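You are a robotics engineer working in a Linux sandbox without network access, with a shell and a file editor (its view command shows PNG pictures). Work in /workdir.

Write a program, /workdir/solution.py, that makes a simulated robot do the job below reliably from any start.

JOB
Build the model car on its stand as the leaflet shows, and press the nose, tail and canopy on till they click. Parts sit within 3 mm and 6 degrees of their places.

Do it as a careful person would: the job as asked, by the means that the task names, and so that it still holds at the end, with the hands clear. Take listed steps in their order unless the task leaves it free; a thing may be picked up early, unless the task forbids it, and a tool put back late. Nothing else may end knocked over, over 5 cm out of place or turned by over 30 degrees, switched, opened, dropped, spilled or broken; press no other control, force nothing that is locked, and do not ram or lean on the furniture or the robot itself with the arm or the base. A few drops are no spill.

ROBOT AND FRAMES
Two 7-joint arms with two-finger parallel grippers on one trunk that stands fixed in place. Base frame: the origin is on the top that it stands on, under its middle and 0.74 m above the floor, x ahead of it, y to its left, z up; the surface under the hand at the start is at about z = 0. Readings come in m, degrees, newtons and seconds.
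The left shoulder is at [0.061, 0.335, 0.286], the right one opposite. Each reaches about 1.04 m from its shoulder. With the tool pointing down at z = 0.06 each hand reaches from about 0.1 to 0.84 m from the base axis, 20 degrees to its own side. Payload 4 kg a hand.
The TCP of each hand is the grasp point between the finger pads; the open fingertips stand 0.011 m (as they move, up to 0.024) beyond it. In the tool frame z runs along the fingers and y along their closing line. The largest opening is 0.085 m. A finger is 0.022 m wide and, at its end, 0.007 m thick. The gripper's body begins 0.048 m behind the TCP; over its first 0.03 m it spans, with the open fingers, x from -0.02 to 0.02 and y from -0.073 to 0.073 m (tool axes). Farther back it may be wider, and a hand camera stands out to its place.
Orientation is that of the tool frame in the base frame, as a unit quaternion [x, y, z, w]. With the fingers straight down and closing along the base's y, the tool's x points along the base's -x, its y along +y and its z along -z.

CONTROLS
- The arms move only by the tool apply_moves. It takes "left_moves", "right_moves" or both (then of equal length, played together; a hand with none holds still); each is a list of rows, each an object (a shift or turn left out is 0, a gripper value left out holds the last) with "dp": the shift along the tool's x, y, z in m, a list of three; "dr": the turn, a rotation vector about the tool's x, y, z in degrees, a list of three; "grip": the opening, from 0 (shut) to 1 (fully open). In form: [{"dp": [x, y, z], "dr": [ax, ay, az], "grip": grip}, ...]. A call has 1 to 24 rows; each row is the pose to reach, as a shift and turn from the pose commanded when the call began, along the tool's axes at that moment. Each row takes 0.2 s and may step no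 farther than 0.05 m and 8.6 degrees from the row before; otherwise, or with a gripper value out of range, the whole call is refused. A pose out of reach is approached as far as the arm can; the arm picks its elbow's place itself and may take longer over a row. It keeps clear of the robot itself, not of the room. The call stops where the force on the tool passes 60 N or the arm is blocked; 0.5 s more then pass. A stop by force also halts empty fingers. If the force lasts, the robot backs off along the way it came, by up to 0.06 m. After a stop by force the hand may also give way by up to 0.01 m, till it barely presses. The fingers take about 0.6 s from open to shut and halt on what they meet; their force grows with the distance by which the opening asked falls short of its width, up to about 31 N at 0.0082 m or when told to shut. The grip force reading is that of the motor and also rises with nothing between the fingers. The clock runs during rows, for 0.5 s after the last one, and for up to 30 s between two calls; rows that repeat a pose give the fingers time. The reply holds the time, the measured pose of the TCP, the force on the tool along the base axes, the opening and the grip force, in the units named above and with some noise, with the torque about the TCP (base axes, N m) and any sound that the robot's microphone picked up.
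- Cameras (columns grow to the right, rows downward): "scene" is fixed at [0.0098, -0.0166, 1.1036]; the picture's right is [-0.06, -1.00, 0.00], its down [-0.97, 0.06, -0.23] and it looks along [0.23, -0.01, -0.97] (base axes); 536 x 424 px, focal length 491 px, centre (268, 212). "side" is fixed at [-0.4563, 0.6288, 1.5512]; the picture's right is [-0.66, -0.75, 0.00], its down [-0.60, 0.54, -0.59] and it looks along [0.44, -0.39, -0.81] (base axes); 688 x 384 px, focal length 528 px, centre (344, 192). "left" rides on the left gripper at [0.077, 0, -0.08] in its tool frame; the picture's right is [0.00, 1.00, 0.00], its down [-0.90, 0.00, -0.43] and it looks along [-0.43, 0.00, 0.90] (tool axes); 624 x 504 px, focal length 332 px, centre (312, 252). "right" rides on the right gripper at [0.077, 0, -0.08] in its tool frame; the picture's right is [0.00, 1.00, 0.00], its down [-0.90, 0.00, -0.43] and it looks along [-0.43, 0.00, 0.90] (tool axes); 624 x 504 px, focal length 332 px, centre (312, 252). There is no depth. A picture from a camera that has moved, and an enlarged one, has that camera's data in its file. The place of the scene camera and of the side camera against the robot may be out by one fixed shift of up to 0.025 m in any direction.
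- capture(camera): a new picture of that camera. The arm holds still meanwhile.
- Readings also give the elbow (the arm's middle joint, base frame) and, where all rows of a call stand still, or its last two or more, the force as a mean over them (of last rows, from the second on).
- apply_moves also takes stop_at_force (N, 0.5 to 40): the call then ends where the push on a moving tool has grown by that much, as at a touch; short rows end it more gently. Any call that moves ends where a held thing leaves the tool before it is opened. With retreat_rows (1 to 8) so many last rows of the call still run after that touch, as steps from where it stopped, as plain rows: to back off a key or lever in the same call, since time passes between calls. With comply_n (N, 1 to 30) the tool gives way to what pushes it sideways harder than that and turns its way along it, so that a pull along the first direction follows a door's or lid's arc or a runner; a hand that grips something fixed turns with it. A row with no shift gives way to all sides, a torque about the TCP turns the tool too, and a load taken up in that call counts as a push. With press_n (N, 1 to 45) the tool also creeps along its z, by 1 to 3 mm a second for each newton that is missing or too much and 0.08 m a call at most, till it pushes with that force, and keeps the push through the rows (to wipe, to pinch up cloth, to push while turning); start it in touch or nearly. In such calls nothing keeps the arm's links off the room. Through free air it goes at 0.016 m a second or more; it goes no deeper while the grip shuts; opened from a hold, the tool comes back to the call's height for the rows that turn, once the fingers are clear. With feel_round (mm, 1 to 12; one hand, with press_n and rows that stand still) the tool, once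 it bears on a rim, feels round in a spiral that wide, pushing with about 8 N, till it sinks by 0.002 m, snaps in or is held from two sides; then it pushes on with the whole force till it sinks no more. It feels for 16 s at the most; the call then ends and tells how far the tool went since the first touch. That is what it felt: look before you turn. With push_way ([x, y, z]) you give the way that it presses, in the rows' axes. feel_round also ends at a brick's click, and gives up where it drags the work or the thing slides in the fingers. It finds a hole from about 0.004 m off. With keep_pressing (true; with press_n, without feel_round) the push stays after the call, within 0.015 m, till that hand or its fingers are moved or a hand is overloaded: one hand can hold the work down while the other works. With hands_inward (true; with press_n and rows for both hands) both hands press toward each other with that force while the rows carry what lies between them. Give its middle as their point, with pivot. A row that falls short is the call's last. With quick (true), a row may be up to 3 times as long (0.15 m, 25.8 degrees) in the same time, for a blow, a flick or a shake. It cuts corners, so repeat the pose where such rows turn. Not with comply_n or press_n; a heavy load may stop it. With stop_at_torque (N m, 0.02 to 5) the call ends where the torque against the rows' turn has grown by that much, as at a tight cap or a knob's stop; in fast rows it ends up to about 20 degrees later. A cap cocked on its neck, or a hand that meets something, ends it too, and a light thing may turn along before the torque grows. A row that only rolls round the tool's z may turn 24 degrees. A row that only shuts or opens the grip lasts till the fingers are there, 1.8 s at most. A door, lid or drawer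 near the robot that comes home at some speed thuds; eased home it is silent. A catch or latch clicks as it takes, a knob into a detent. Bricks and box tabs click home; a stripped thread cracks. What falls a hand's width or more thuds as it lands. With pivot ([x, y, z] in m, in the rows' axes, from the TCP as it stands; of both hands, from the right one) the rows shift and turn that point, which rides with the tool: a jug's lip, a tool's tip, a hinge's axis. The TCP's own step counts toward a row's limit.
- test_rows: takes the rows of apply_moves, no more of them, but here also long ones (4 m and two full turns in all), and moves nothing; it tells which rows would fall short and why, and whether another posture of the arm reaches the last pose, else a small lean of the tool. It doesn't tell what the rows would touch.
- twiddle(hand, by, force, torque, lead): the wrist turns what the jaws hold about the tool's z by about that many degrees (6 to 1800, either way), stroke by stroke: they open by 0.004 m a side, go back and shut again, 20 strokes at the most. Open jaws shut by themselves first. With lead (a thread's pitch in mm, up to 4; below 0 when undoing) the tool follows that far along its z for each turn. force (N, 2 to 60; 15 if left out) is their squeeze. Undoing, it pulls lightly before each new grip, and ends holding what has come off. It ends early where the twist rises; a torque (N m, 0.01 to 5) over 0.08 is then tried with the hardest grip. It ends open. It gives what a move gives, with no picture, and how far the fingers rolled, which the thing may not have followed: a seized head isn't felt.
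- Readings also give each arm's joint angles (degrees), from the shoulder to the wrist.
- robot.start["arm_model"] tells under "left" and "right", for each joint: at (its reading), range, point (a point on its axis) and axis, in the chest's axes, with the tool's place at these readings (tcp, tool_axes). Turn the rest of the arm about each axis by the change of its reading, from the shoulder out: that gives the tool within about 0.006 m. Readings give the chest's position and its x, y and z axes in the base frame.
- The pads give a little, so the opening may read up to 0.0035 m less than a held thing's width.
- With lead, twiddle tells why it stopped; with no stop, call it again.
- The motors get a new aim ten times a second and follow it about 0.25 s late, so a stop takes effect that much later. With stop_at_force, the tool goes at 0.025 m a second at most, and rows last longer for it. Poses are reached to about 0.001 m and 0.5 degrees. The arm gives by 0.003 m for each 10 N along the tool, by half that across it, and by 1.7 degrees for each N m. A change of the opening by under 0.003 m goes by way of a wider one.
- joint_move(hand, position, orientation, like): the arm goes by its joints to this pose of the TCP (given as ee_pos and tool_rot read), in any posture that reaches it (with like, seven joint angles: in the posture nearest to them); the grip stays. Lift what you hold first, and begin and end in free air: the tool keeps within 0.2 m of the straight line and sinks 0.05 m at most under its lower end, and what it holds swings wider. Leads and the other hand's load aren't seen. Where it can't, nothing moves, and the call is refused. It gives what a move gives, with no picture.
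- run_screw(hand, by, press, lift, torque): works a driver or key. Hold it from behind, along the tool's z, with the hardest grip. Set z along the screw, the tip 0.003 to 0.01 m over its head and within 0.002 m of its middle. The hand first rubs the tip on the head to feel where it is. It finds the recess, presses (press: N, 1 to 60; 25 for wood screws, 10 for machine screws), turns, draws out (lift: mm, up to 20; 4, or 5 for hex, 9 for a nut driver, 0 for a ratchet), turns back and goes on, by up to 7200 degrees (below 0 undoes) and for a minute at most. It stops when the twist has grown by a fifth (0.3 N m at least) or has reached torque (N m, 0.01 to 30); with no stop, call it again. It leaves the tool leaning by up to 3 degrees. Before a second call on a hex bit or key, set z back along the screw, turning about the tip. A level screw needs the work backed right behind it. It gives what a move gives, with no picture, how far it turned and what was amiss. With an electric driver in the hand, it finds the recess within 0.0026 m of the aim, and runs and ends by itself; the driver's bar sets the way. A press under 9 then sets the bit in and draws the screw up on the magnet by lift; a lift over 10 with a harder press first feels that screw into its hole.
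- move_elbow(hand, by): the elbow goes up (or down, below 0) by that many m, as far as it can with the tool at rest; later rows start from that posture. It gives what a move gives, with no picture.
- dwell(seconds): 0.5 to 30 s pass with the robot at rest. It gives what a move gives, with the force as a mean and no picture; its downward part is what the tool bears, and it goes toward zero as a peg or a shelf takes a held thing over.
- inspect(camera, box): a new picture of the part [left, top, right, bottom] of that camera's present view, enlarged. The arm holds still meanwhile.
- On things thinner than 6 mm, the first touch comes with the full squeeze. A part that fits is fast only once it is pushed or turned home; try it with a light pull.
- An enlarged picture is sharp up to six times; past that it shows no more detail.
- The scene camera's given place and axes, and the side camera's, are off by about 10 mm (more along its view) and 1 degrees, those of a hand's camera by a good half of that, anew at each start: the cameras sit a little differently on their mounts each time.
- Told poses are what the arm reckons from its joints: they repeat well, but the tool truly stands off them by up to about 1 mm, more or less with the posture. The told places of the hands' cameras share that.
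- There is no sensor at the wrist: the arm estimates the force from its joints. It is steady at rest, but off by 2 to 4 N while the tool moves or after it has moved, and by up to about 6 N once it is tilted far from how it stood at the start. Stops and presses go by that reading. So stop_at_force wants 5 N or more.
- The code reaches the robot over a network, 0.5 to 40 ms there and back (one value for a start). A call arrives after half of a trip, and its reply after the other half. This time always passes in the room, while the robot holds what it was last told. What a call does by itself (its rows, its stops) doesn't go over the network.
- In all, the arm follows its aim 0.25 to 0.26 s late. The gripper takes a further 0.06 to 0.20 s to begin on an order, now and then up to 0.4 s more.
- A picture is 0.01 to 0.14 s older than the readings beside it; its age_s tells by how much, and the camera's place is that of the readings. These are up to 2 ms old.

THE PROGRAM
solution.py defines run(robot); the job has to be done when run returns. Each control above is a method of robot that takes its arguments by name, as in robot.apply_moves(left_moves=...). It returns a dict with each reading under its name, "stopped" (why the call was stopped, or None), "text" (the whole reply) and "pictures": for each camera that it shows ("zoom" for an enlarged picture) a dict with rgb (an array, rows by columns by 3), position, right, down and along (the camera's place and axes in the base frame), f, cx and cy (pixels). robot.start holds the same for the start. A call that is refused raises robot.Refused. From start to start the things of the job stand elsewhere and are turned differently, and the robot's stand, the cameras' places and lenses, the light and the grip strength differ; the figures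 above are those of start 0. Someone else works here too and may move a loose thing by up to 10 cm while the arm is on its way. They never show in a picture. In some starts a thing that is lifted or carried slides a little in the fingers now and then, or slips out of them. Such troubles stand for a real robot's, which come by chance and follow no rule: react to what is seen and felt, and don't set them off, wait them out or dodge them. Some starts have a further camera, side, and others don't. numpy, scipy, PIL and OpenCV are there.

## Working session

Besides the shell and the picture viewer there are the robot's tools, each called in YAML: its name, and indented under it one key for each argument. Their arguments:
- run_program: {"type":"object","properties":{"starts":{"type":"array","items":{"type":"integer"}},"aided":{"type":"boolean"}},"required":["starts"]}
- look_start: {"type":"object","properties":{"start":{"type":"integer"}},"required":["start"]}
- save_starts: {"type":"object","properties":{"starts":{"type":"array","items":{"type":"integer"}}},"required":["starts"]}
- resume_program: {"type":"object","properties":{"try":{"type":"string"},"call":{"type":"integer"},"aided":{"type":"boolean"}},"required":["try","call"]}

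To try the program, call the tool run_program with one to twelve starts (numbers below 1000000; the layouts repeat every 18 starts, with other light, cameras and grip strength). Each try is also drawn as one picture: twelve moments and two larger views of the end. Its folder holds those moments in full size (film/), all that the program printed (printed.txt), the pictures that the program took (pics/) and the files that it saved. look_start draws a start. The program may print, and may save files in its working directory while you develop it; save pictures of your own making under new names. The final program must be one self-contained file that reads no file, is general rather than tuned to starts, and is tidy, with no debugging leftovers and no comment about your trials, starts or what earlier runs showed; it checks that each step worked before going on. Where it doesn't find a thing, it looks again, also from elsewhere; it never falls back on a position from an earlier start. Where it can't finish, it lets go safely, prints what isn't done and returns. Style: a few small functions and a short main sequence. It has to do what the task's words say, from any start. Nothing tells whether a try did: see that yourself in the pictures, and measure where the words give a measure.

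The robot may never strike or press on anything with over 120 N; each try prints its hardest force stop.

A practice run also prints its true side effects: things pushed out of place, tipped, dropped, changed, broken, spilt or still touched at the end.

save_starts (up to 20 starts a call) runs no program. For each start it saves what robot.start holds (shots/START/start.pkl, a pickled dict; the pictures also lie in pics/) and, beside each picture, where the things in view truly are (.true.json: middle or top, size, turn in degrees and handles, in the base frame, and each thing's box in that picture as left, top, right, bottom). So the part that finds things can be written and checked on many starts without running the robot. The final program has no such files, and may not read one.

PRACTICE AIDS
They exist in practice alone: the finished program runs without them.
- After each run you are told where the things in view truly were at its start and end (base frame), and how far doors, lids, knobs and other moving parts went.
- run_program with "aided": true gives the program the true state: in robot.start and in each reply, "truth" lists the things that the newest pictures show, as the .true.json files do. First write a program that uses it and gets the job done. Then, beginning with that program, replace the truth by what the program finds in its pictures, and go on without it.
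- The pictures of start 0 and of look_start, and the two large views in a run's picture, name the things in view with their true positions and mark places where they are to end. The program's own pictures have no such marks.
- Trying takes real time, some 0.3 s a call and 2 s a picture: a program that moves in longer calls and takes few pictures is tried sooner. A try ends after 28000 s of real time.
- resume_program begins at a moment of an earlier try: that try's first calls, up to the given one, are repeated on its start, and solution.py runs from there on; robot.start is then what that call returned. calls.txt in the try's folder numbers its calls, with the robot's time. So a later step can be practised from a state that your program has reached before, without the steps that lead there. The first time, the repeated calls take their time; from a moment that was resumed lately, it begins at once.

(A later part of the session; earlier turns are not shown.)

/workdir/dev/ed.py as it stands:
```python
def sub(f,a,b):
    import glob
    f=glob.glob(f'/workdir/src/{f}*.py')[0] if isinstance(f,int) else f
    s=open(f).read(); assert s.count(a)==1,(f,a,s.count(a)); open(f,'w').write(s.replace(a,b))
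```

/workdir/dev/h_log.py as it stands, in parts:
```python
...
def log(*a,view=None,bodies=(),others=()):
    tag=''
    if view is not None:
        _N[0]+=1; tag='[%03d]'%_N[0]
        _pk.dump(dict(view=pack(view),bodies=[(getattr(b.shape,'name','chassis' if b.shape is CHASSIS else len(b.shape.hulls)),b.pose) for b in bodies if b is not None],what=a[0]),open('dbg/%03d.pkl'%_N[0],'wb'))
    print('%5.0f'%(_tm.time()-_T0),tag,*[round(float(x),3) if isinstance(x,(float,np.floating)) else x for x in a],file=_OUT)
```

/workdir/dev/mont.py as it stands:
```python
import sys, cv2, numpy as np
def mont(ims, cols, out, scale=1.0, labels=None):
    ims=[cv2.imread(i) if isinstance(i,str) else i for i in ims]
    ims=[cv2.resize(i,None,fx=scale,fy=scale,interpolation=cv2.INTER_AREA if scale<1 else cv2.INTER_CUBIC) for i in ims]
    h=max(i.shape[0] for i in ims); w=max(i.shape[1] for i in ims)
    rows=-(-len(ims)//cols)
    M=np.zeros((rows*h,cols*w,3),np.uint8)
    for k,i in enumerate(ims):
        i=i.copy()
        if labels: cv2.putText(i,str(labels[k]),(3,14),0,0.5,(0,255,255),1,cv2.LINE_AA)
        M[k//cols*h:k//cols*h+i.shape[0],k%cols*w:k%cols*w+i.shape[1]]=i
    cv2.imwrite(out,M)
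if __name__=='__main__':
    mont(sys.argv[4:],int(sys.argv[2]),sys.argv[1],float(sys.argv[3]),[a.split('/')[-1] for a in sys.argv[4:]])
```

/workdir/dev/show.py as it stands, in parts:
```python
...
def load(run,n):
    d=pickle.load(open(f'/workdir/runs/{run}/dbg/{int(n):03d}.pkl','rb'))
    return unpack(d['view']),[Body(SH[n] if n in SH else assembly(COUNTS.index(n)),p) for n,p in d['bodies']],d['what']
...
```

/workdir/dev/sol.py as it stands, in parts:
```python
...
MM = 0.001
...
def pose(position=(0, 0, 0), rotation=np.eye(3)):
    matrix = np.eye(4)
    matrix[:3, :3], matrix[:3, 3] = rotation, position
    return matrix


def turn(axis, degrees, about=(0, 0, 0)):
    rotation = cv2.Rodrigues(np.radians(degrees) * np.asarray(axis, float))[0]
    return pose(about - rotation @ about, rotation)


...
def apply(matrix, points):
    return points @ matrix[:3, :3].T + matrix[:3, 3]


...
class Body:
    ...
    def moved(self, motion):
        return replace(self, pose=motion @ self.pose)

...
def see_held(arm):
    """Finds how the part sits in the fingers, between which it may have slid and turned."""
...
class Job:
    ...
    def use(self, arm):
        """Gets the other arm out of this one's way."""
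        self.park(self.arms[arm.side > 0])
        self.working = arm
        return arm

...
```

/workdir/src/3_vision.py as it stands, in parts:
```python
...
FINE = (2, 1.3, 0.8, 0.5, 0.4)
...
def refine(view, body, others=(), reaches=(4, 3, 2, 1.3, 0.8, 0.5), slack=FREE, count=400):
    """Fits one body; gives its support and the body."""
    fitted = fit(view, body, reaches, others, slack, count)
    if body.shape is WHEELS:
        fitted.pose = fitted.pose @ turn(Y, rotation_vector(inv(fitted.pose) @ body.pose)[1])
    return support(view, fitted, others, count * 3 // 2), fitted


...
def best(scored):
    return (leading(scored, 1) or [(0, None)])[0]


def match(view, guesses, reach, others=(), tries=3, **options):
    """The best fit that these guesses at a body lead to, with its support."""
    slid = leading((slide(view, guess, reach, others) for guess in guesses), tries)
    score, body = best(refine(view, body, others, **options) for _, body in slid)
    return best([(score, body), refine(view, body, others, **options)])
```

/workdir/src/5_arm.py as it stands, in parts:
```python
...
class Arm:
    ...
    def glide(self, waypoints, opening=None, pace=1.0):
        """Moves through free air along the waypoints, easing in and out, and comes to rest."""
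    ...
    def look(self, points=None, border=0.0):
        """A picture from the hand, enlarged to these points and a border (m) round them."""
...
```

```bash
cd /workdir && cat src/8_job.py; cat dev/h_log.py
```

```text
# ---------------------------------------------------------------- the job

ATTEMPTS = 14
NUDGES = 0.7 * MM * np.array([0 * X, 0 * X, Y, -Y, 0 * X, X, -X])


class Job:
    """The two arms at the bench."""

    def __init__(self, robot):
        self.sounds = []
        self.arms = [Arm(robot, name, self.sounds) for name in ('left', 'right')]
        self.bench = Bench(find_stand(View(robot.start['pictures']['scene']))[1])
        self.working, self.lost_at, self.put_on, self.nudges = self.arms[0], None, False, cycle(NUDGES)

    def park(self, arm):
        place = downward((0.35, self.bench.board[1, 3] + 0.53 * arm.side, 0.25), 0)
        if not np.allclose(arm.aim, place, atol=0.03):
            arm.travel(place)

    def use(self, arm):
        """Gets the other arm out of this one's way."""
        self.park(self.arms[arm.side > 0])
        self.working = arm
        return arm

    def persist(self, action, *arguments):
        """Tries an action till it reports success, getting the hands free after each setback."""
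        reason = 'no grasp led to its place'
        for _ in range(ATTEMPTS):
            try:
                if action(*arguments):
                    return
            except Setback as setback:
                log('SETBACK', setback)
                reason, self.lost_at = setback, self.working.tool[:3, 3]
                self.working.troubles.append(self.working.goal)
                self.get_clear()
        raise Setback(reason)

    def get_clear(self):
        """Draws each hand back from whatever it is near."""
        for arm in self.arms:
            if arm.tool[2, 3] < 0.22:
                with suppress(Setback):
                    arm.glide([pose(0.05 * Z) @ arm.tool if arm.held else arm.tool @ BACK_OFF], pace=0.3)

    def get_ready(self, arm):
        """Calibrates an arm's camera, brings the second arm into line with the first, and looks over the arm's side."""
        arm.camera_offset = np.zeros(3)
        car = calibrate(self.use(arm), self.bench.car)
        if self.arms[arm.side > 0].board_colour is None:
            self.bench = Bench(car)
        elif norm(offset := (self.bench.car - car)[:3, 3]) < 5 * MM:
            arm.camera_offset = offset
            arm.shift_readings(offset)
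        else:
            self.bench.car = car
        for aside in (0.13, 0.4):
            survey(arm, self.bench, self.bench.board[:3, 3] + (0.02, aside * arm.side, 0), 0.19)
        return True

    def find(self, part):
        """The loose parts of this kind. If one is missing, looks for it where it was lost, and then all round."""
        bench, middle = self.bench, self.bench.board[:3, 3]
        stretches = [middle + (ahead, aside * side, 0) for ahead, aside, side in product((0.06, -0.02), (0.25, 0.05, 0.45), SIDES)]
        looks = [(point, 0.3, None) for point in stretches] + [(point, 0.15, part) for point in stretches[:6]]
        if self.lost_at is not None:
            near = np.clip(self.lost_at, middle - (0, 0.45, 0), middle + (0.06, 0.45, 0))
            looks = [(near, 0.25, None), (near, 0.15, part)] + looks
        for point, width, lost in looks:
            if not bench.missing(part, LIKELY if lost or self.lost_at is None else SURE):
                break
            survey(self.use(self.arms[int(point[1] < middle[1])]), bench, point, width, lost)
        found = [body for body in bench.loose if body.shape is part]
        if not found:
            bench.loose.clear()
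            raise Setback(f'no {part.name} is to be seen')
        return [body for body in found if bench.ground(body.corners).max() > 0.02] or found

    def fetch(self, step):
        """Picks the step's part up, turning it over from hand to hand if need be; gives the arm that holds it."""
        bodies = self.find(step.part)
        picks = Picks(self.bench, self.arms, bodies)
        plan = (picks.to_mount(step) or picks.to_stand_up() or picks.to_hand_over() or picks.to_shift()
                or Picks(self.bench, self.arms, bodies, askew=True).to_shift())
        if not plan:
            self.bench.loose = [body for body in self.bench.loose if body.shape is not step.part and body.score > SURE]
            raise Setback(f'the {step.part.name} cannot be reached')
        arm, body, grasp, *second = plan
        log('PLAN', step.part.name, arm.name, grasp.cost, grasp.width, grasp.tool[:3, 2], len(second), arm.reply['time_s'])
        self.use(arm).travel(body.pose @ grasp.tool @ BACK_OFF, FULLY_OPEN)
        body = see_loose(arm, self.bench, body)
        self.bench.loose.remove(body)
        arm.take(body, grasp)
        arm.glide([pose(0.05 * Z) @ arm.aim], pace=0.4)
        see_held(arm)
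        return self.hand_over(arm, *second) if second else arm

    def hand_over(self, giver, grasp):
        """Passes the held part to the other arm, and gives that arm."""
        taker = self.arms[giver.side > 0]
        giver.travel(plan_meeting(self.bench, giver, taker, Grasp(inv(giver.held.pose), giver.held_width), grasp)[1])
        taker.travel(giver.tool @ giver.held.pose @ grasp.tool @ pose(-0.1 * Z), grasp.width + SPREAD)
        see_held(giver)
        if gap_between_hands(Grasp(inv(giver.held.pose), giver.held_width), grasp) < 0.5 * MM:
            raise Setback('the hands would meet')
        taker.take(giver.held.moved(giver.tool), grasp)
        self.working = taker
        giver.let_go(giver.held_width + SPREAD)
        giver.glide([giver.aim @ pose(-0.03 * Z)])
        see_held(self.use(taker))
        return taker

    def set_down(self, arm):
        """Puts the held part on a free spot."""
        body = plan_set_down(self.bench, self.arms, self.use(arm))
        log('SET DOWN', body.centre, body.pose[2, :3])
        arm.travel(pose(0.045 * Z) @ body.pose @ inv(arm.held.pose))
        with suppress(Setback):
            see_held(arm)
        goal = body.pose @ inv(arm.held.pose)
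        if arm.creep(pose(0.008 * Z) @ goal, 7, speed=0.025) < 3 * MM:
            arm.creep(pose(-0.5 * MM * Z) @ goal, 7)
        self.bench.loose.append(arm.held.moved(arm.tool))
        arm.let_go(arm.held_width + SPREAD)

    def line_up(self, arm, place):
        """Looks at the held part and at the car; gives the tool's pose that seats the part, if that is right below."""
        see_held(arm)
        goal = see_car(arm, self.bench, arm.held.moved(arm.tool)) @ place @ inv(arm.held.pose)
        return goal if norm((goal - arm.tool)[:2, 3]) < 5 * MM and angle_between(goal, arm.tool) < 6 else None

    def insert(self, arm, step, place, height):
        """Lowers the held part from over its place, the last bit by feel; tells whether it went in."""
        entry, outward = (step.guided + 7) * MM * Z, 1.5 * MM * unit(self.bench.car[:3, :2] @ step.position[:2])
        if (goal := self.line_up(arm, place)) is None:
            return False
        arm.glide([raised(pose(outward) @ goal, arm.aim[2, 3])])
        if arm.creep(pose(entry + outward) @ goal, 8, speed=0.025) > 2 * MM or (goal := self.line_up(arm, place)) is None:
            return False
        goal = pose(next(self.nudges)) @ goal
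        arm.glide([pose(entry) @ goal])
        self.sounds.clear()
        arm.creep(pose(height * Z) @ goal, 8)
        log('  lowered', height / MM, (arm.tool - goal)[:3, 3] / MM, arm.reading('force'))
        return (arm.tool - goal)[2, 3] < max(height + MM, step.guided * MM)

    def mount(self, arm, step):
        """Carries the held part to its place, puts it in and lets go; tells whether this grasp allowed that."""
        for _ in range(4):
            if not (plan := plan_mount(self.bench, arm, step)):
                return False
            place, height = plan
            over = pose((arm.skyline - Body(step.part, place).corners[:, 2].min()) * Z)
            arm.travel(over @ self.bench.car @ place @ inv(arm.held.pose))
            if self.insert(arm, step, place, height):
                self.put_on = True
                arm.let_go(arm.held_width + RELEASE)
                return True
            arm.glide([raised(arm.aim, arm.goal[2, 3])], pace=0.3)
        raise Setback(f'the {step.part.name} does not go into its place')

    def clicked(self):
        return any(word in sound for sound in self.sounds for word in ('snap', 'click'))

    def press(self, step):
        """Presses the part with the shut fingers, harder and harder if it is to click; gives how high it then stands."""
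        touch = downward(apply(self.bench.car @ step.place, np.multiply(step.top, MM)) + fingertip(0) * Z, 0)
        arm = self.use(min(self.arms, key=lambda arm: arm.strain(touch)[0] + 3 * (arm is not self.working)))
        arm.travel(pose(0.05 * Z) @ touch, 0)
        arm.creep(pose(0.02 * Z) @ touch, 7, speed=0.025)
        arm.creep(pose(-MM * Z) @ touch, 7)
        for force in (8, 12, 17, 24, 32) if step.clicks else (8,):
            if step.clicks and self.clicked():
                break
            arm.follow([arm.aim] * 6, press_n=force)
            arm.aim = arm.tool
            log('  press', force, (arm.tool - touch)[:3, 3] / MM, arm.reading('force'), self.sounds)
        proud = (arm.tool - touch)[2, 3]
        arm.follow([pose(rise * Z) @ arm.aim for rise in (0.005, 0.015, 0.025, 0.025, 0.025)])
        arm.aim = arm.tool
        arm.glide([touch @ BACK_OFF], pace=0.3)
        return proud

    def attempt(self, step):
        """One try at a step of the leaflet; tells whether its part now sits in its place."""
        for arm in self.arms:
            if arm.held:
                self.set_down(arm)
        if self.put_on:
            self.working.travel(downward((self.bench.car @ step.place)[:3, 3] + 0.11 * Z, 0))
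        return (self.put_on or self.mount(self.fetch(step), step)) and self.make_sure(step)

    def make_sure(self, step):
        """Looks at the part that was put on, and presses it home if it is to click or may not be fully down."""
        down, seen = see_mounted(self.working, self.bench, step)
        if down and self.bench.in_place(seen, 1.1 * MM, 3) and not step.clicks:
            return True
        if self.bench.in_place(seen, 5 * MM, 20):
            proud = self.press(step)
            _, seen = see_mounted(self.working, self.bench, step)
            log('  pressed', proud / MM, self.sounds)
            if proud < 2 * MM and self.bench.in_place(seen, 2.6 * MM, 7) and (self.clicked() or not step.clicks):
                return True
        self.put_on = False
        self.bench.loose += [seen] if seen else []
        raise Setback(f'the {step.part.name} does not sit in its place')

    def carry_out(self, step):
        for arm in self.arms:
            arm.skyline, arm.troubles = self.bench.built.corners[:, 2].max() + 0.015, []
        self.persist(self.attempt, step)
        self.bench.done += 1
        self.lost_at, self.put_on, self.nudges = None, False, cycle(NUDGES)

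    def leave(self):
        """Sets down what is still held and takes both hands away from the car."""
        for arm in sorted(self.arms, key=lambda arm: arm is not self.working):
            if arm.held:
                self.set_down(arm)
            self.park(arm)
        return True


def run(robot):
    job = Job(robot)
    try:
        for arm in reversed(job.arms):
            job.persist(job.get_ready, arm)
        for step in LEAFLET:
            job.carry_out(step)
        print('The car is built.')
    except Setback as setback:
        print(f"Stopped: {setback}. Not mounted: {', '.join(step.part.name for step in LEAFLET[job.bench.done:])}.")
    with suppress(Setback):
        job.persist(job.leave)
import pickle as _pk, time as _tm, os as _os
np.set_printoptions(precision=3, suppress=True, linewidth=170)
_N=[0]; _T0=_tm.time(); _OUT=open('log.txt','w',buffering=1); _os.makedirs('dbg',exist_ok=True)
def pack(view):
    return dict(told=view.told,pose=view.pose,f=view.f,middle=view.middle,png=cv2.imencode('.png',view.rgb)[1],board=view.board_colour,hands=[(b.pose,round(2000*b.shape.hulls[0].points[:,1].min())) for b in view.blockers])
def log(*a,view=None,bodies=(),others=()):
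    tag=''
    if view is not None:
        _N[0]+=1; tag='[%03d]'%_N[0]
        _pk.dump(dict(view=pack(view),bodies=[(getattr(b.shape,'name','chassis' if b.shape is CHASSIS else len(b.shape.hulls)),b.pose) for b in bodies if b is not None],what=a[0]),open('dbg/%03d.pkl'%_N[0],'wb'))
    print('%5.0f'%(_tm.time()-_T0),tag,*[round(float(x),3) if isinstance(x,(float,np.floating)) else x for x in a],file=_OUT)
```

```bash
cd /workdir && cat dev/events.sh dev/g.sh dev/ed.py; dev/events.sh 015 2>&1 | cut -c1-170 | head -120
```

```text
#!/bin/bash
# events.sh RUNPREFIX : one line per step with the incidents
for d in /workdir/runs/$1*; do echo "== $(basename $d)"; grep -E "PLAN|SETBACK|SET DOWN|stopped|short|swing|pressed|car far" $d/log.txt | sed -E 's/^ *([0-9]+) +PLAN ([a-z ]+) (l|r)(eft|ight) ([0-9]+).* ([01]) [0-9.]+$/@\1 \2 \3\5 h\6/; s/ h0$//; s/^ *[0-9]+ +//; s/stopped (left|right) stopped in row [0-9]+ \((left|right) hand\): the force on the tool changed.*/touch/; s/stopped (left|right) stopped in row [0-9]+ \((left|right) hand\): (.{25}).*/\3/; s/SET DOWN.*/down/; s/swing.*/swing/; s/pressed ([-0-9.]{1,4}).*/p\1/; s/ +/ /g' | cut -c1-70 | tr '\n' '|'; echo; done
#!/bin/bash
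# g.sh RUN FROM TO : log lines in that span of seconds
awk -v a=$2 -v b=$3 '$1>=a && $1<=b' /workdir/runs/$1/log.txt | grep -vE "${X:- elbow }" | sed -E 's/ +/ /g; s/(\.[0-9]{2})[0-9]+/\1/g; s/\[ /[/g; s/ \]/]/g' | sed -E "s/stopped in row [0-9]+ .(left|right) hand.: //; s/the force on the tool changed[^[]*/touch /; s/; the commanded[^[]*/ /" | cut -c1-${W:-130}
def sub(f,a,b):
    import glob
    f=glob.glob(f'/workdir/src/{f}*.py')[0] if isinstance(f,int) else f
    s=open(f).read(); assert s.count(a)==1,(f,a,s.count(a)); open(f,'w').write(s.replace(a,b))
== 015_start1
@227 wheel set l1|@258 wheel set l2|@288 battery block l2|@327 cabin floor l2|@357 seat l0|@388 seat l0|@441 dashboard l0|touch|touch|touch|touch|SETBACK the dashboard do
== 015_start11
@211 wheel set l1|@241 wheel set l1|@271 battery block l2|@304 cabin floor l2|the held thing left the t|SETBACK the cabin floor slipped out of the fingers|@326 cabin floo
== 015_start15
swing|@242 wheel set l1|@281 wheel set l3|@320 battery block r2|@352 cabin floor l2|@386 seat r0|the held thing left the t|SETBACK the seat slipped out of the fingers|@40
== 015_start2
the arm was blocked (uppe|short right [0. 0. 0.] [ 83.9 -21.6 43.3 109.9 23.5 78.7 -43.9] [-2.8 |SETBACK stopped in row 10 (right hand): the arm was blocked (upper arm|th
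== 015_start4
@193 wheel set r1|@224 wheel set l1|@257 battery block l2|SETBACK the battery block was not caught|@276 battery block l3|@310 cabin floor r2|@352 seat r0|@388 seat r0|the
== 015_start5
@200 wheel set l1|@233 wheel set l1|@272 battery block l2|the held thing left the t|SETBACK the battery block slipped out of the fingers|@294 battery block l2|SETBACK the
== 015_start8
@184 wheel set l1|@217 wheel set l3|the held thing left the t|SETBACK the wheel set slipped out of the fingers|@239 wheel set r2|@280 battery block l2|the held thing left
```

```bash
cd /workdir && dev/events.sh 015_start1 | fold -w 220; dev/events.sh 015_start2 | cut -c1-600; X=zzz W=190 dev/g.sh 015_start2 0 135
```

```text
== 015_start1
@227 wheel set l1|@258 wheel set l2|@288 battery block l2|@327 cabin floor l2|@357 seat l0|@388 seat l0|@441 dashboard l0|touch|touch|touch|touch|SETBACK the dashboard does not go into its place|down|touch|@562 dashboard
 r0|@614 side panel l1|@665 side panel r1|@720 nose l3|p-1.4|@798 tail l2|touch|p-0.1|@887 canopy r13|p-0.3|@953 rear wing r1|p-0.6|
== 015_start11
@211 wheel set l1|@241 wheel set l1|@271 battery block l2|@304 cabin floor l2|the held thing left the t|SETBACK the cabin floor slipped out of the fingers|@326 cabin floor l1|@362 seat l2|@397 seat l3|down|@423 seat l0|S
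ETBACK the seat lies otherwise|@431 seat l0|@466 dashboard l3|@510 side panel r1|@556 side panel r1|@611 nose l6|p-1.4|@686 tail r0|p-0.3|@761 canopy l8|SETBACK the canopy is not to be seen in the fingers|down|swing|SETB
ACK the left arm refused: it found no way there; nothing moved|down|swing|SETBACK the left arm refused: it found no way there; nothing moved|down|swing|SETBACK the left arm refused: it found no way there; nothing moved|d
own|swing|SETBACK the left arm refused: it found no way there; nothing moved|down|stopped left out of reach [-0.2 -0.1 -1.9] [ 0.184 -0.326 0.412]|short left [0. 0. 0.] [ 100.8 20.8 36.1 81.8 144.3 -39.8 -138.4] [-0.2|sw
ing|SETBACK the left arm refused: it found no way there; nothing moved|down|stopped left out of reach [ 0.1 0.1 -1.3] [ 0.184 -0.326 0.412]|short left [0. 0. 0.] [ 100.8 20.9 36.1 81.8 144.3 -39.8 -138.5] [ 0.1|swing|SET
BACK the left arm refused: it found no way there; nothing moved|down|stopped left out of reach [ 0.1 0.2 -1. ] [ 0.184 -0.326 0.412]|short left [0. 0. 0.] [ 100.8 20.9 36.1 81.8 144.3 -39.8 -138.5] [ 0.1|swing|SETBACK th
e left arm refused: it found no way there; nothing moved|down|stopped left out of reach [ 0.1 0.1 -1. ] [ 0.184 -0.326 0.412]|short left [0. 0. 0.] [ 100.8 20.9 36.1 81.8 144.3 -39.8 -138.5] [ 0.1|swing|SETBACK the left 
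arm refused: it found no way there; nothing moved|down|stopped left out of reach [ 0.2 -0.1 -1.1] [ 0.184 -0.326 0.412]|short left [0. 0. 0.] [ 100.8 20.9 36.1 81.8 144.3 -39.8 -138.5] [ 0.2|swing|SETBACK the left arm re
fused: it found no way there; nothing moved|down|stopped left out of reach [ 0.2 0. -1.1] [ 0.184 -0.326 0.412]|short left [0. 0. 0.] [ 100.8 20.9 36.1 81.8 144.3 -39.8 -138.5] [ 0.2|swing|SETBACK the left arm refused: i
t found no way there; nothing moved|down|stopped left out of reach [ 0.1 0.2 -1.3] [ 0.184 -0.326 0.412]|short left [0. 0. 0.] [ 100.8 20.9 36.1 81.8 144.3 -39.8 -138.5] [ 0.1|swing|SETBACK the left arm refused: it found
 no way there; nothing moved|down|stopped left out of reach [ 0.1 0.3 -1.2] [ 0.184 -0.326 0.412]|short left [0. 0. 0.] [ 100.8 20.9 36.1 81.8 144.3 -39.8 -138.5] [ 0.1|swing|SETBACK the left arm refused: it found no way
 there; nothing moved|down|stopped left out of reach [-0.2 0.4 -1.4] [ 0.184 -0.326 0.412]|short left [0. 0. 0.] [ 100.8 20.9 36.1 81.8 144.3 -39.8 -138.5] [-0.2|swing|SETBACK the left arm refused: it found no way there;
 nothing moved|down|stopped left out of reach [-0.3 0. -1.2] [ 0.184 -0.326 0.412]|short left [0. 0. 0.] [ 100.8 20.9 36.1 81.8 144.3 -39.8 -138.5] [-0.3|swing|SETBACK the left arm refused: it found no way there; nothing
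 moved|down|stopped left out of reach [-0.5 0.1 -0.7] [ 0.184 -0.326 0.412]|short left [0. 0. 0.] [ 100.8 20.9 36.1 81.8 144.3 -39.8 -138.5] [-0.5|swing|SETBACK the left arm refused: it found no way there; nothing moved|
down|stopped left out of reach [-0.3 0.3 -0.8] [ 0.184 -0.326 0.412]|short left [0. 0. 0.] [ 100.8 20.9 36.1 81.8 144.3 -39.8 -138.5] [-0.3|swing|SETBACK the left arm refused: it found no way there; nothing moved|down|st
opped left out of reach [-0.2 0.2 -0.7] [ 0.184 -0.326 0.412]|short left [0. 0. 0.] [ 100.8 20.9 36.1 81.8 144.3 -39.8 -138.5] [-0.2|swing|SETBACK the left arm refused: it found no way there; nothing moved|down|stopped l
eft out of reach [-0.4 -0.2 -0.7] [ 0.184 -0.326 0.412]|short left [0. 0. 0.] [ 100.8 20.9 36.1 81.8 144.3 -39.8 -138.5] [-0.4|swing|SETBACK the left arm refused: it found no way there; nothing moved|down|stopped left ou
t of reach [-0.4 0.1 -0.7] [ 0.184 -0.326 0.412]|short left [0. 0. 0.] [ 100.8 20.9 36.1 81.8 144.3 -39.8 -138.5] [-0.4|swing|SETBACK the left arm refused: it found no way there; nothing moved|down|stopped left out of re
ach [-0.5 0.2 -0.5] [ 0.184 -0.326 0.412]|short left [0. 0. 0.] [ 100.8 20.9 36.1 81.8 144.3 -39.8 -138.5] [-0.5|swing|SETBACK the left arm refused: it found no way there; nothing moved|down|stopped left out of reach [-0
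.9 0.3 -0.6] [ 0.184 -0.326 0.412]|short left [0. 0. 0.] [ 100.8 20.9 36.1 81.8 144.3 -39.8 -138.5] [-0.9|swing|SETBACK the left arm refused: it found no way there; nothing moved|down|stopped left out of reach [-1.1 0.3 
-0.2] [ 0.184 -0.326 0.412]|short left [0. 0. 0.] [ 100.8 20.9 36.1 81.8 144.3 -39.8 -138.5] [-1.1|swing|SETBACK the left arm refused: it found no way there; nothing moved|down|stopped left out of reach [-1.3 0.3 -0.2] [
 0.184 -0.326 0.412]|short left [0. 0. 0.] [ 100.8 20.9 36.1 81.8 144.3 -39.8 -138.5] [-1.3|swing|SETBACK the left arm refused: it found no way there; nothing moved|down|stopped left out of reach [-1.2 1. -0.1] [ 0.184 -
0.326 0.412]|short left [0. 0. 0.] [ 100.8 20.9 36.1 81.8 144.3 -39.8 -138.5] [-1.2|swing|SETBACK the left arm refused: it found no way there; nothing moved|down|stopped left out of reach [-0.7 1.1 -0.1] [ 0.184 -0.326 0
.412]|short left [0. 0. 0.] [ 100.8 20.9 36.1 81.8 144.3 -39.8 -138.5] [-0.7|swing|SETBACK the left arm refused: it found no way there; nothing moved|down|stopped left out of reach [-0.7 1. -0.4] [ 0.184 -0.326 0.412]|sh
ort left [0. 0. 0.] [ 100.8 20.9 36.1 81.8 144.3 -39.8 -138.5] [-0.7|swing|SETBACK the left arm refused: it found no way there; nothing moved|down|stopped left out of reach [-0.4 1.1 -0.3] [ 0.184 -0.326 0.412]|short lef
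t [0. 0. 0.] [ 100.8 20.9 36.1 81.8 144.3 -39.8 -138.5] [-0.4|swing|SETBACK the left arm refused: it found no way there; nothing moved|
== 015_start15
swing|@242 wheel set l1|@281 wheel set l3|@320 battery block r2|@352 cabin floor l2|@386 seat r0|the held thing left the t|SETBACK the seat slipped out of the fingers|@409 seat l2|@446 seat r0|@486 dashboard l2|@538 side
 panel l1|the held thing left the t|SETBACK the side panel slipped out of the fingers|@587 side panel l1|@649 side panel l2 h1|down|@734 side panel r1|SETBACK the side panel lies otherwise|@759 side panel r3 h1|@835 nose
 l3|p-1.8|@899 tail r0|p-0.6|@965 canopy l1|p-0.8|@1023 rear wing r2|
== 015_start2
the arm was blocked (uppe|short right [0. 0. 0.] [ 83.9 -21.6 43.3 109.9 23.5 78.7 -43.9] [-2.8 |SETBACK stopped in row 10 (right hand): the arm was blocked (upper arm|the arm was blocked (uppe|short right [0. 0. 0.] [ 85.1 -21.6 45. 109. 23. 78.6 -44.1] [-0.1 -0.|SETBACK stopped in row 9 (right hand): the arm was blocked (upper arm |the arm was blocked (uppe|short right [0. 0. 0.] [ 87.9 -21.6 46.5 108.5 23.5 78.9 -44.8] [-2.1 |SETBACK stopped in row 9 (right hand): the arm was blocked (upper arm |the arm was blocked (uppe|short right [0. 0. 0.] [ 88.8 -20.7 46.2 108.5 23.6 78.4 -46.4] [-0.9 
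 1 elbow left [0.20 0.42 0.66] [0.18 0.44 0.67]
 4 elbow right [0.23 -0.14 0.62] [0.24 -0.14 0.62]
 16 [001] find car 0.65
 18 elbow right [0.07 -0.10 0.64] [0.15 -0.16 0.65]
 22 [002] chassis 0.75
 22 elbow right [0.07 -0.10 0.64] [0.17 -0.17 0.66]
 27 [003] chassis 0.75
 27 elbow right [0.08 -0.02 0.57] [0.18 -0.08 0.60]
 31 [004] chassis 0.72
 31 elbow right [0.05 -0.04 0.59] [0.17 -0.12 0.63]
 36 [005] chassis 0.72
 36 elbow right [0.14 -0.09 0.62] [0.20 -0.13 0.63]
 40 [006] chassis 0.59
 40 calibrated right [6.62 -4.05 0.93] [0.13 0.12 -0.50] [0.00 -0.00 0.51] 0.15
 40 elbow right [0.15 -0.11 0.63] [0.17 -0.12 0.63]
 43 [007] survey [0.32 -0.02 0.] None
 77 [008] found tail 0.68 [0.45 -0.15 0.03] [-0. -0. 1.]
 111 [009] found nose 0.91 [0.22 -0.12 0.02] [0. -0. 1.]
 131 [010] found side panel 0.92 [0.47 0.15 0.03] [-0. 0. 1.]
```

```bash
cd /workdir && sed -i 's/cut -c1-70 | tr/cut -c1-70 | head -70 | tr/' dev/events.sh; grep -E "elbow|wide|blocked" runs/015_start2/log.txt | sed -E 's/ +/ /g' | cut -c1-230 | sed -n '8,14p'; grep -E "elbow right|wide" runs/015_start2/log.txt | sed -E 's/ +/ /g' | cut -c1-130 | tail -32 | uniq -f1; python3 - <<'E'
import pickle,glob,json
import numpy as np
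for s in range(18):
    try: d=pickle.load(open(f'shots/{s}/start.pkl','rb'))
    except Exception as e: print(s,e); continue
    t=json.load(open(glob.glob(f'shots/{s}/**/*scene*.true.json',recursive=True)[0]))
    things=t if isinstance(t,list) else t.get('things',t)
    if s==0: print(str(things)[:300]); print(d['arm_model']['right']['range'])
    print(s, np.round(d['right_elbow'],2), np.round(d['right_joint angles']), np.round(d['right_ee_pos'],2))
E
```

```text
 40 elbow right [ 0.157 -0.116 0.635] [ 0.178 -0.126 0.635]
 146 elbow right [ 0.063 -0.265 0.702] [ 0.094 -0.288 0.703]
 147 stopped right stopped in row 10 (right hand): the arm was blocked (upper arm on something outside); the commanded pose is now the measured one [-2.8 0.7 1.3] [ 0.335 -0.265 0.356]
 147 SETBACK stopped in row 10 (right hand): the arm was blocked (upper arm on something outside); the commanded pose is now the measured one
 147 elbow right [ 0.051 -0.481 0.679] [-0.021 -0.362 0.698]
 155 elbow right [ 0.076 -0.097 0.636] [ 0.163 -0.16 0.657]
 157 elbow right [ 0.081 -0.104 0.641] [ 0.171 -0.176 0.662]
 895 elbow right [ 0.045 -0.065 0.612] [ 0.163 -0.159 0.657]
 897 elbow right [ 0.045 -0.069 0.615] [ 0.17 -0.176 0.662]
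 899 elbow right [ 0.059 -0.003 0.551] [ 0.186 -0.085 0.604]
 901 elbow right [ 0.028 -0.013 0.561] [ 0.179 -0.131 0.637]
 904 elbow right [ 0.117 -0.068 0.611] [ 0.202 -0.137 0.632]
 907 elbow right [ 0.125 -0.098 0.631] [ 0.179 -0.131 0.637]
 965 elbow right [ 0.023 -0.229 0.693] [ 0.094 -0.289 0.703]
 967 elbow right [ 0.117 -0.484 0.674] [ 0.008 -0.361 0.702]
 973 elbow right [ 0.101 -0.119 0.648] [ 0.163 -0.159 0.656]
 975 elbow right [ 0.108 -0.129 0.652] [ 0.171 -0.176 0.661]
 978 elbow right [ 0.115 -0.045 0.59 ] [ 0.186 -0.084 0.603]
 981 elbow right [ 0.083 -0.065 0.612] [ 0.179 -0.13 0.636]
 985 elbow right [ 0.173 -0.116 0.63 ] [ 0.202 -0.137 0.632]
 988 elbow right [ 0.183 -0.133 0.637] [ 0.179 -0.131 0.637]
 1054 elbow right [ 0.076 -0.276 0.703] [ 0.094 -0.289 0.703]
 1064 elbow right [ 0.006 -0.479 0.676] [-0.047 -0.353 0.692]
 1318 elbow right [ 0.064 -0.471 0.682] [ 0.084 -0.344 0.706]
 1341 elbow right [ 0.317 -0.128 0.551] [ 0.307 -0.118 0.552]
 1371 elbow right [ 0.16 -0.028 0.562] [ 0.186 -0.039 0.562]
 1384 elbow right [ 0.083 -0.089 0.63 ] [ 0.108 -0.093 0.63 ]
 1480 elbow right [ 0.091 -0.33 0.706] [ 0.084 -0.344 0.706]
 1497 elbow right [ 0.055 -0.142 0.662] [ 0.105 -0.208 0.686]
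 1519 elbow right [ 0.18 -0.144 0.644] [ 0.159 -0.135 0.645]
 1535 elbow right [ 0.126 -0.122 0.646] [ 0.158 -0.138 0.647]
 1597 elbow right [ 0.086 -0.329 0.706] [ 0.083 -0.343 0.706]
 1613 elbow right [ 0.256 -0.232 0.645] [ 0.239 -0.255 0.659]
 1634 elbow right [ 0.102 -0.025 0.573] [ 0.188 -0.075 0.595]
 1648 elbow right [ 0.103 -0.031 0.579] [ 0.186 -0.077 0.598]
 1701 elbow right [ 0.097 -0.308 0.705] [ 0.084 -0.344 0.706]
 1711 elbow right [ 0.173 -0.218 0.676] [ 0.149 -0.297 0.696]
 1735 elbow right [ 0.069 -0.001 0.548] [ 0.186 -0.073 0.594]
 1749 elbow right [ 0.066 -0.003 0.551] [ 0.185 -0.075 0.597]
[{'name': 'wheel set', 'centre': [0.213, 0.174, 0.024], 'size': [0.035, 0.091, 0.035], 'yaw': 70.0, 'tilt': 9, 'foot_top_z': [0.0, 0.048], 'box': [174, 218, 200, 261]}, {'name': 'model seat', 'centre': [0.414, -0.031, 0.027], 'size': [0.033, 0.018, 0.03], 'yaw': -96.0, 'tilt': 0, 'foot_top_z': [0.01
[[-175.0, 175.0], [-126.0, 126.0], [-175.0, 175.0], [2.0, 145.0], [-175.0, 175.0], [-117.0, 117.0], [-175.0, 175.0]]
0 [ 0.23 -0.47  0.64] [-36.  33. -74.  87.  32.  84. 141.] [ 0.47 -0.27  0.3 ]
1 [ 0.2  -0.36  0.68] [-10.  21. -46.  93.  15.  73. 141.] [ 0.43 -0.17  0.28]
2 [ 0.23 -0.14  0.62] [ 49.  37.   6.  56.  -3.  87. 136.] [0.45 0.08 0.29]
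3 [ 0.23 -0.31  0.67] [  9.  24. -30.  88.  13.  71. 138.] [ 0.45 -0.11  0.26]
4 [ 0.24 -0.34  0.66] [  -1.   25.   44.   76.  -17.   85. -136.] [ 0.47 -0.55  0.33]
5 [ 0.21 -0.34  0.68] [ -2.  21. -38.  94.  14.  69. 141.] [ 0.43 -0.15  0.26]
6 [ 0.21 -0.32  0.68] [  6.  21. -34.  81.  12.  81. 140.] [ 0.44 -0.12  0.32]
7 [ 0.19 -0.34  0.69] [ -3.  19. -41.  82.  12.  84. 143.] [ 0.43 -0.15  0.34]
8 [ 0.26 -0.4   0.65] [-17.  32. -54.  83.  26.  79. 142.] [ 0.5  -0.2   0.28]
9 [ 0.22 -0.31  0.67] [  8.  23. -33.  83.  13.  78. 138.] [ 0.45 -0.1   0.3 ]
10 [ 0.23 -0.31  0.67] [  8.  24. -33.  86.  13.  74. 138.] [ 0.45 -0.11  0.28]
11 [ 0.19 -0.36  0.69] [ -9.  19. -45.  88.  14.  78. 142.] [ 0.43 -0.16  0.31]
12 [ 0.23 -0.3   0.67] [ 11.  25. -30.  84.  12.  75. 138.] [ 0.45 -0.09  0.28]
13 [ 0.18 -0.24  0.68] [  39.   20.   62.   96.  -19.   74. -154.] [ 0.46 -0.37  0.28]
14 [ 0.15 -0.26  0.69] [ 41.  16.  -2.  80.   0.  84. 137.] [ 0.37 -0.04  0.35]
15 [ 0.19 -0.35  0.68] [ -5.  19. -40.  93.  13.  72. 143.] [ 0.43 -0.16  0.28]
16 [ 0.24 -0.42  0.65] [-25.  30. -62.  81.  26.  85. 144.] [ 0.49 -0.23  0.32]
17 [ 0.24 -0.55  0.6 ] [-49.  43. -91.  99.  43.  84. 132.] [ 0.44 -0.32  0.26]
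```

```bash
cd /workdir && python3 - <<'E'
import re,glob,json
import numpy as np
ys={}
for s in range(18):
    t=json.load(open(glob.glob(f'shots/{s}/**/*scene*.true.json',recursive=True)[0]))
    ys[s]=[x['centre'][:2] for x in t if 'stand' in x['name'] or 'car' == x['name'][-3:]]
print({s:v[0] if v else None for s,v in ys.items()})
for d in sorted(glob.glob('runs/015*')):
    rows=[]
    for l in open(d+'/log.txt'):
        if 'elbow right' in l:
            v=[float(x) for x in re.findall(r'-?\d+\.\d*',l.split('right')[1])]; rows.append(v)
    r=np.array(rows)[1:]
    bad=r[r[:,1]-r[:,4]<-0.04]
    print(d,len(r),'min real y',r[:,1].min(),[tuple(np.round(b[[1,3,4]],2).tolist()) for b in bad][:8])
E
grep -h wide runs/01[345]*/log.txt | sed -E 's/ +/ /g' | cut -c1-150 | awk 'NR%6==0' | head -12
```

```text
 1018 wide [ 0.084 -0.568 0.632] [ 0.349 -0.725 0.25 ] [ 0.006 0.002 -1. ] [-82.5 35.3 -49.4 80.7 26.6 75.9 32. ]
 1122 wide [ 0.256 -0.505 0.614] [ 0.31 -0.278 0.083] [-0.26 0.258 -0.931] [-40.2 39.3 -49.6 125.8 18.6 42.6 -19.6]
 1153 wide [ 0.187 -0.502 0.648] [ 0.39 -0.454 0.104] [-0.004 -0.004 -1. ] [-51.8 31.1 -42.8 119.7 32.6 41.3 -12. ]Traceback (most recent call last):
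  File "<stdin>", line 6, in <module>
TypeError: string indices must be integers, not 'str'
```

```bash
cd /workdir && python3 - <<'E'
import re,glob,json
import numpy as np
ys={}
for s in range(18):
    t=json.load(open(glob.glob(f'shots/{s}/**/*scene*.true.json',recursive=True)[0]))
    t=t if isinstance(t,list) else t['things']
    ys[s]=[x['centre'][:2] for x in t if 'stand' in x['name'] or 'car' == x['name'][-3:]]
print({s:v[0] if v else None for s,v in ys.items()})
for d in sorted(glob.glob('runs/015*')):
    rows=[]
    for l in open(d+'/log.txt'):
        if 'elbow right' in l:
            v=[float(x) for x in re.findall(r'-?\d+\.\d*',l.split('right')[1])]; rows.append(v)
    r=np.array(rows)[1:]
    bad=r[r[:,1]-r[:,4]<-0.04]
    print(d,len(r),'min real y',r[:,1].min(),[tuple(np.round(b[[1,3,4]],2).tolist()) for b in bad][:8])
E
```

```text
{0: None, 1: [0.305, -0.045], 2: [0.305, 0.105], 3: [0.305, 0.005], 4: [0.305, -0.195], 5: [0.305, -0.095], 6: [0.305, 0.005], 7: [0.305, 0.005], 8: None, 9: [0.305, -0.045], 10: None, 11: [0.305, 0.005], 12: [0.305, 0.005], 13: None, 14: [0.305, 0.005], 15: [0.305, 0.005], 16: None, 17: None}
runs/015_start1 26 min real y -0.531 [(-0.27, 0.18, -0.23), (-0.28, 0.16, -0.22), (-0.14, 0.25, -0.09), (-0.3, 0.16, -0.24), (-0.48, 0.13, -0.4), (-0.53, 0.09, -0.43), (-0.2, 0.18, -0.13), (-0.3, 0.15, -0.24)]
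runs/015_start11 17 min real y -0.356 [(-0.24, 0.19, -0.2), (-0.25, 0.16, -0.19), (-0.19, 0.18, -0.14)]
runs/015_start15 33 min real y -0.362 [(-0.25, 0.16, -0.2), (-0.35, -0.04, -0.3)]
runs/015_start2 104 min real y -0.484 [(-0.48, -0.02, -0.36), (-0.48, -0.02, -0.36), (-0.48, -0.01, -0.36), (-0.47, -0.01, -0.36), (-0.48, -0.01, -0.36), (-0.48, -0.01, -0.36), (-0.48, -0.0, -0.36), (-0.48, 0.0, -0.36)]
runs/015_start4 57 min real y -0.588 [(-0.26, 0.17, -0.22), (-0.36, 0.34, -0.26), (-0.32, 0.17, -0.27), (-0.25, 0.22, -0.2), (-0.44, 0.12, -0.31), (-0.57, 0.17, -0.49), (-0.59, 0.2, -0.5), (-0.5, 0.2, -0.36)]
runs/015_start5 33 min real y -0.429 [(-0.31, 0.15, -0.26), (-0.29, 0.17, -0.24)]
runs/015_start8 307 min real y -0.453 [(-0.28, 0.15, -0.24), (-0.29, 0.13, -0.24), (-0.3, -0.04, -0.26), (-0.15, 0.17, -0.11), (-0.29, 0.23, -0.16), (-0.2, 0.16, -0.14), (-0.17, 0.21, -0.12), (-0.44, 0.13, -0.4)]
```

```bash
cd /workdir && X="elbow|car " W=110 dev/g.sh 015_start1 441 612 | head -50; cat dev/t_heldre.py
```

```text
 441 PLAN dashboard left 0.78 0.04 [0.00 0. -1.] 0 329.0
 448 [087] before pick 0.41 [0.98 -0.00 0.] [-0. 0. -0.08]
 453 gripped 0.04 0.04 26.4 [-0.2 -1.5 0.9] [0.06 -0.02 -0.26]
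 457 [088] held 0.77 [0.02 -0.01 -0.81] [1.46 -0.23 1.14]
 462 [089] held 0.76 [0.40 -0.17 -0.01] [-0.21 0.11 -0.09]
 471 [091] held 0.78 [2.89 0.69 -3.18] [0.64 2.10 0.71]
 477 stopped left touch [-0.3 -0.6 0.9] [0.30 -0.07 0.09]
 477 lowered 0.0 [0.69 -0.63 11.42] [-0.3 -0.6 0.9]
 482 [093] held 0.72 [-1.91 -0.30 1.73] [-1.26 -2.83 -1.11]
 491 [095] held 0.83 [2.40 0.53 -2.45] [1.24 3.53 1.38]
 498 stopped left touch [-0.1 -1.1 1.9] [0.30 -0.07 0.09]
 498 lowered 3.0 [-0.47 0.45 12.49] [-0.1 -1.1 1.9]
 504 [097] held 0.76 [-3.35 -0.78 4.19] [-0.73 -2.85 -1.08]
 513 [099] held 0.79 [2.48 0.16 -3.30] [0.6 1.92 0.51]
 519 stopped left touch [0.1 0.4 0.3] [0.30 -0.07 0.09]
 519 lowered 4.0 [-0.25 -0.70 11.57] [0.1 0.4 0.3]
 524 [101] held 0.74 [-2.62 -0.22 3.32] [-0.79 -1.85 -0.62]
 531 [103] held 0.81 [2.77 0.55 -2.97] [0.60 1.92 0.59]
 537 stopped left touch [-0.4 -0.6 0.9] [0.30 -0.07 0.09]
 537 lowered 3.0 [0.15 -0.74 10.81] [-0.4 -0.6 0.9]
 539 SETBACK the dashboard does not go into its place
 542 SET DOWN [0.42 0.13 0.02] [0. 0. 1.]
 546 [105] held 0.74 [-1.87 -0.24 1.59] [-0.11 -2.38 -0.39]
 551 stopped left touch [-1.1 -1.1 -0.8] [0.42 0.13 0.03]
 558 [106] survey [0.30 -0.07 0.] None
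 562 [107] found dashboard 0.77 [0.42 0.13 0.02] [-0. 0. 1.]
 562 PLAN dashboard right 0.78 0.04 [0.00 0. -1.] 0 420.4
 569 [108] before pick 0.83 [0.48 -0.24 -0.] [-0. -0. 0.09]
 573 gripped 0.04 0.04 26.5 [2.1 -0.1 -1.2] [-0.11 -0.54 -0.02]
 577 [109] held 0.83 [-0.08 0.50 -0.10] [0.03 0.10 -0.01]
 581 [110] held 0.84 [-0.31 -0.26 0.21] [0.83 0.26 0.51]
 589 [112] held 0.85 [0.40 -0.25 -0.40] [-0.73 -0.32 -0.44]
 597 lowered 0.0 [0.82 0.18 0.60] [1.4 -0.6 1.7]
 607 [115] mounted dashboard 0.82 [0.76 -0.28 0.06] [-0.00 -0.01 0.55] 0.46 [0.95 4.22 13.37]
from show import *
from multiprocessing import Pool
import re
TIGHT=(2e-4,2e-4,2e-4,0.005,0.005,0.005)
def one(run):
    R=os.path.basename(run); prev=None; out=[]
    for l in open(run+'/log.txt'):
        if 'gripped' in l: prev=None
        m=re.search(r'\[(\d{3})\] held ([\d.]+)',l)
        if not m: continue
        v,(b,),_=load(R,m[1]); tool=v.blockers[0].pose
        if prev is not None:
            p=prev.moved(tool); s,t=refine(v,p,reaches=FINE[2:],slack=TIGHT); d=abs(t.corners-b.corners).max()/MM
            if d>0.9: out.append('%s %s %-6s free %.2f tight %.2f d %s rot %.1f'%(R[2:],m[1],b.shape.name[:6],support(v,b,(),600),s,((b.centre-t.centre)@tool[:3,:3]/MM).round(1),angle_between(b.pose,t.pose)))
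        prev=b.moved(inv(tool))
    return out
if __name__=='__main__':
    for o in Pool(2).map(one,sorted(glob.glob('/workdir/runs/'+sys.argv[1]))): print(*o,sep='\n',end='\n' if o else '')
```

```bash
cd /workdir && diff -rq src src_015; grep -n "TIGHT\|self.wall" src/*.py; cat dev/show.py
```

```text
Files src/2_models.py and src_015/2_models.py differ
Files src/3_vision.py and src_015/3_vision.py differ
Files src/4_search.py and src_015/4_search.py differ
Files src/5_arm.py and src_015/5_arm.py differ
Files src/6_look.py and src_015/6_look.py differ
Files src/7_plan.py and src_015/7_plan.py differ
import sys,pickle,glob,os
sys.path.insert(0,'/workdir/dev')
from sol import *
import sol
from mont import mont
np.set_printoptions(precision=3, suppress=True, linewidth=170)
THICK=int(os.environ.get("TH",1))
SH={p.name:p for p in (WHEELS,BATTERY,FLOOR,SEAT,DASHBOARD,PANEL,NOSE,TAIL,CANOPY,WING)}; SH['chassis']=CHASSIS; SH['stand']=STAND
COUNTS=list(np.cumsum([1+len(CHASSIS.hulls)]+[len(s.part.hulls) for s in LEAFLET]))
sol.log=lambda *a,**k:None
def unpack(d):
    T=d['told']
    pic=dict(right=T[:3,0],down=T[:3,1],along=T[:3,2],position=T[:3,3],rgb=cv2.imdecode(d['png'],1),f=d['f'],cx=d['middle'][0]+.5,cy=d['middle'][1]+.5)
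    return View(pic,(0,0,0),inv(T)@d['pose'],[hand_at(p,o*MM) for p,o in d['hands']],d.get('board'))
def draw(view,bodies,gamma=0.7,count=8000):
    im=np.uint8(255*(view.rgb[...,::-1]/255.)**gamma).copy()
    for k,b in enumerate(bodies):
        _,px,_=view.edges(b,[o for o in bodies if o is not b],count)
        for p in np.rint(px).astype(int): im[p[1]:p[1]+THICK,p[0]:p[0]+THICK]=[(0,255,0),(255,255,0),(255,0,255)][min(k,1)]
    return im
def load(run,n):
    d=pickle.load(open(f'/workdir/runs/{run}/dbg/{int(n):03d}.pkl','rb'))
    return unpack(d['view']),[Body(SH[n] if n in SH else assembly(COUNTS.index(n)),p) for n,p in d['bodies']],d['what']
if __name__=='__main__':
    run,cols,scale=sys.argv[1],int(sys.argv[2]),float(sys.argv[3])
    ims,labels=[],[]
    for n in sys.argv[4:]:
        r=run
        if ':' in n: r,n=n.split(':')
        raw=n.endswith('r'); n=n.rstrip('r')
        v,b,w=load(r,n); ims.append(draw(v,[] if raw else b)); labels.append(f'{n} {w}')
    mont(ims,cols,'/workdir/v/a.png',scale,labels)
```

```bash
cd /workdir && X="elbow|car " W=130 dev/g.sh 015_start11 761 800 | head -12
PYTHONPATH=dev python3 - <<'E'
from ed import sub
sub(3,"FREE = (0.01, 0.01, 0.01, 0.3, 0.3, 0.3)\n","UNMOVED = (2e-4, 2e-4, 2e-4, 0.005, 0.005, 0.005)\nFREE = (0.01, 0.01, 0.01, 0.3, 0.3, 0.3)\n")
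sub(6,'''def see_held(arm):
    """Finds how the part sits in the fingers, between which it may have slid and turned."""
    body, tool = arm.held.moved(arm.tool), arm.tool
    view, pads = arm.look(body.corners, 0.012), apply(tool, 0.015 * Z)
    for widest, enough in ((6, 0.65), (90, 0.45)):
        guesses = [body.moved(pose(depth * tool[:3, 2]) @ turn(tool[:3, 1], angle, pads))
                   for angle in range(-widest, widest + 1, 6) for depth in (-4 * MM, 0, 4 * MM, 8 * MM)]
        score, seen = best([refine(view, body, reaches=FINE), match(view, guesses, 0.01, tries=3 + widest // 10)])
''','''def see_held(arm, trust=0.15):
    """Finds how the part sits in the fingers, between which it may have slid and turned. Trust favours how it last sat."""
    body, tool = arm.held.moved(arm.tool), arm.tool
    view, pads = arm.look(body.corners, 0.012), apply(tool, 0.015 * Z)
    unmoved = refine(view, body, reaches=FINE[2:], slack=UNMOVED)
    for widest, enough in (((0, 6, 0), 0.65), ((24, 90, 18), 0.45)):
        turns = [turn(axis, angle, pads) for axis, most in zip(tool[:3, :3].T, widest) if most for angle in range(-most, most + 1, 6)]
        guesses = [body.moved(pose(depth * MM * tool[:3, 2]) @ turned) for turned in turns for depth in (-4, 0, 4, 8)]
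        score, seen = best([refine(view, body, reaches=FINE), match(view, guesses, 0.01, tries=3 + len(turns) // 4)])
        if score < unmoved[0] + trust:
            score, seen = unmoved
''')
sub(8,'''        arm.glide([pose(0.05 * Z) @ arm.aim], pace=0.4)
        see_held(arm)
''','''        arm.glide([pose(0.05 * Z) @ arm.aim], pace=0.4)
        see_held(arm, trust=-1)
''')
sub(8,"see_held(self.use(taker))","see_held(self.use(taker), trust=-1)")
E
```

```text
 761 PLAN canopy left 8.59 0.05 [0.68 -0.27 -0.67] 0 547.4
 774 [133] before pick 0.74 [-1.63 0.90 0.39] [-0.20 0.16 -0.26]
 780 gripped 0.06 0.05 24.8 [0.1 0.6 3.] [-0.24 -0.02 0.61]
 784 [134] held 0.36 [2.27 -0.06 1.86] [7.30 -0.70 1.37]
 784 [135] held 0.37 [-0.37 2.96 6.31] [-3.83 -39.09 -2.38]
 784 SETBACK the canopy is not to be seen in the fingers
 787 SET DOWN [0.39 0.21 0.02] [0. 0. 1.]
 789 swing [76.03 39.98 0. 105.75 31.37 -13.20 -15.80] [59.3 37.5 -25.5 102.9 119. 7.6 -96.3]
 789 SETBACK the left arm refused: it found no way there; nothing moved
 792 SET DOWN [0.39 -0.20 0.02] [0. 0. 1.]
 794 swing [75.98 29.60 0. 100.77 -59.33 8.04 73.97] [89.4 25.9 18.9 97. 127.4 -19.2 -117.4]
 794 SETBACK the left arm refused: it found no way there; nothing moved
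```

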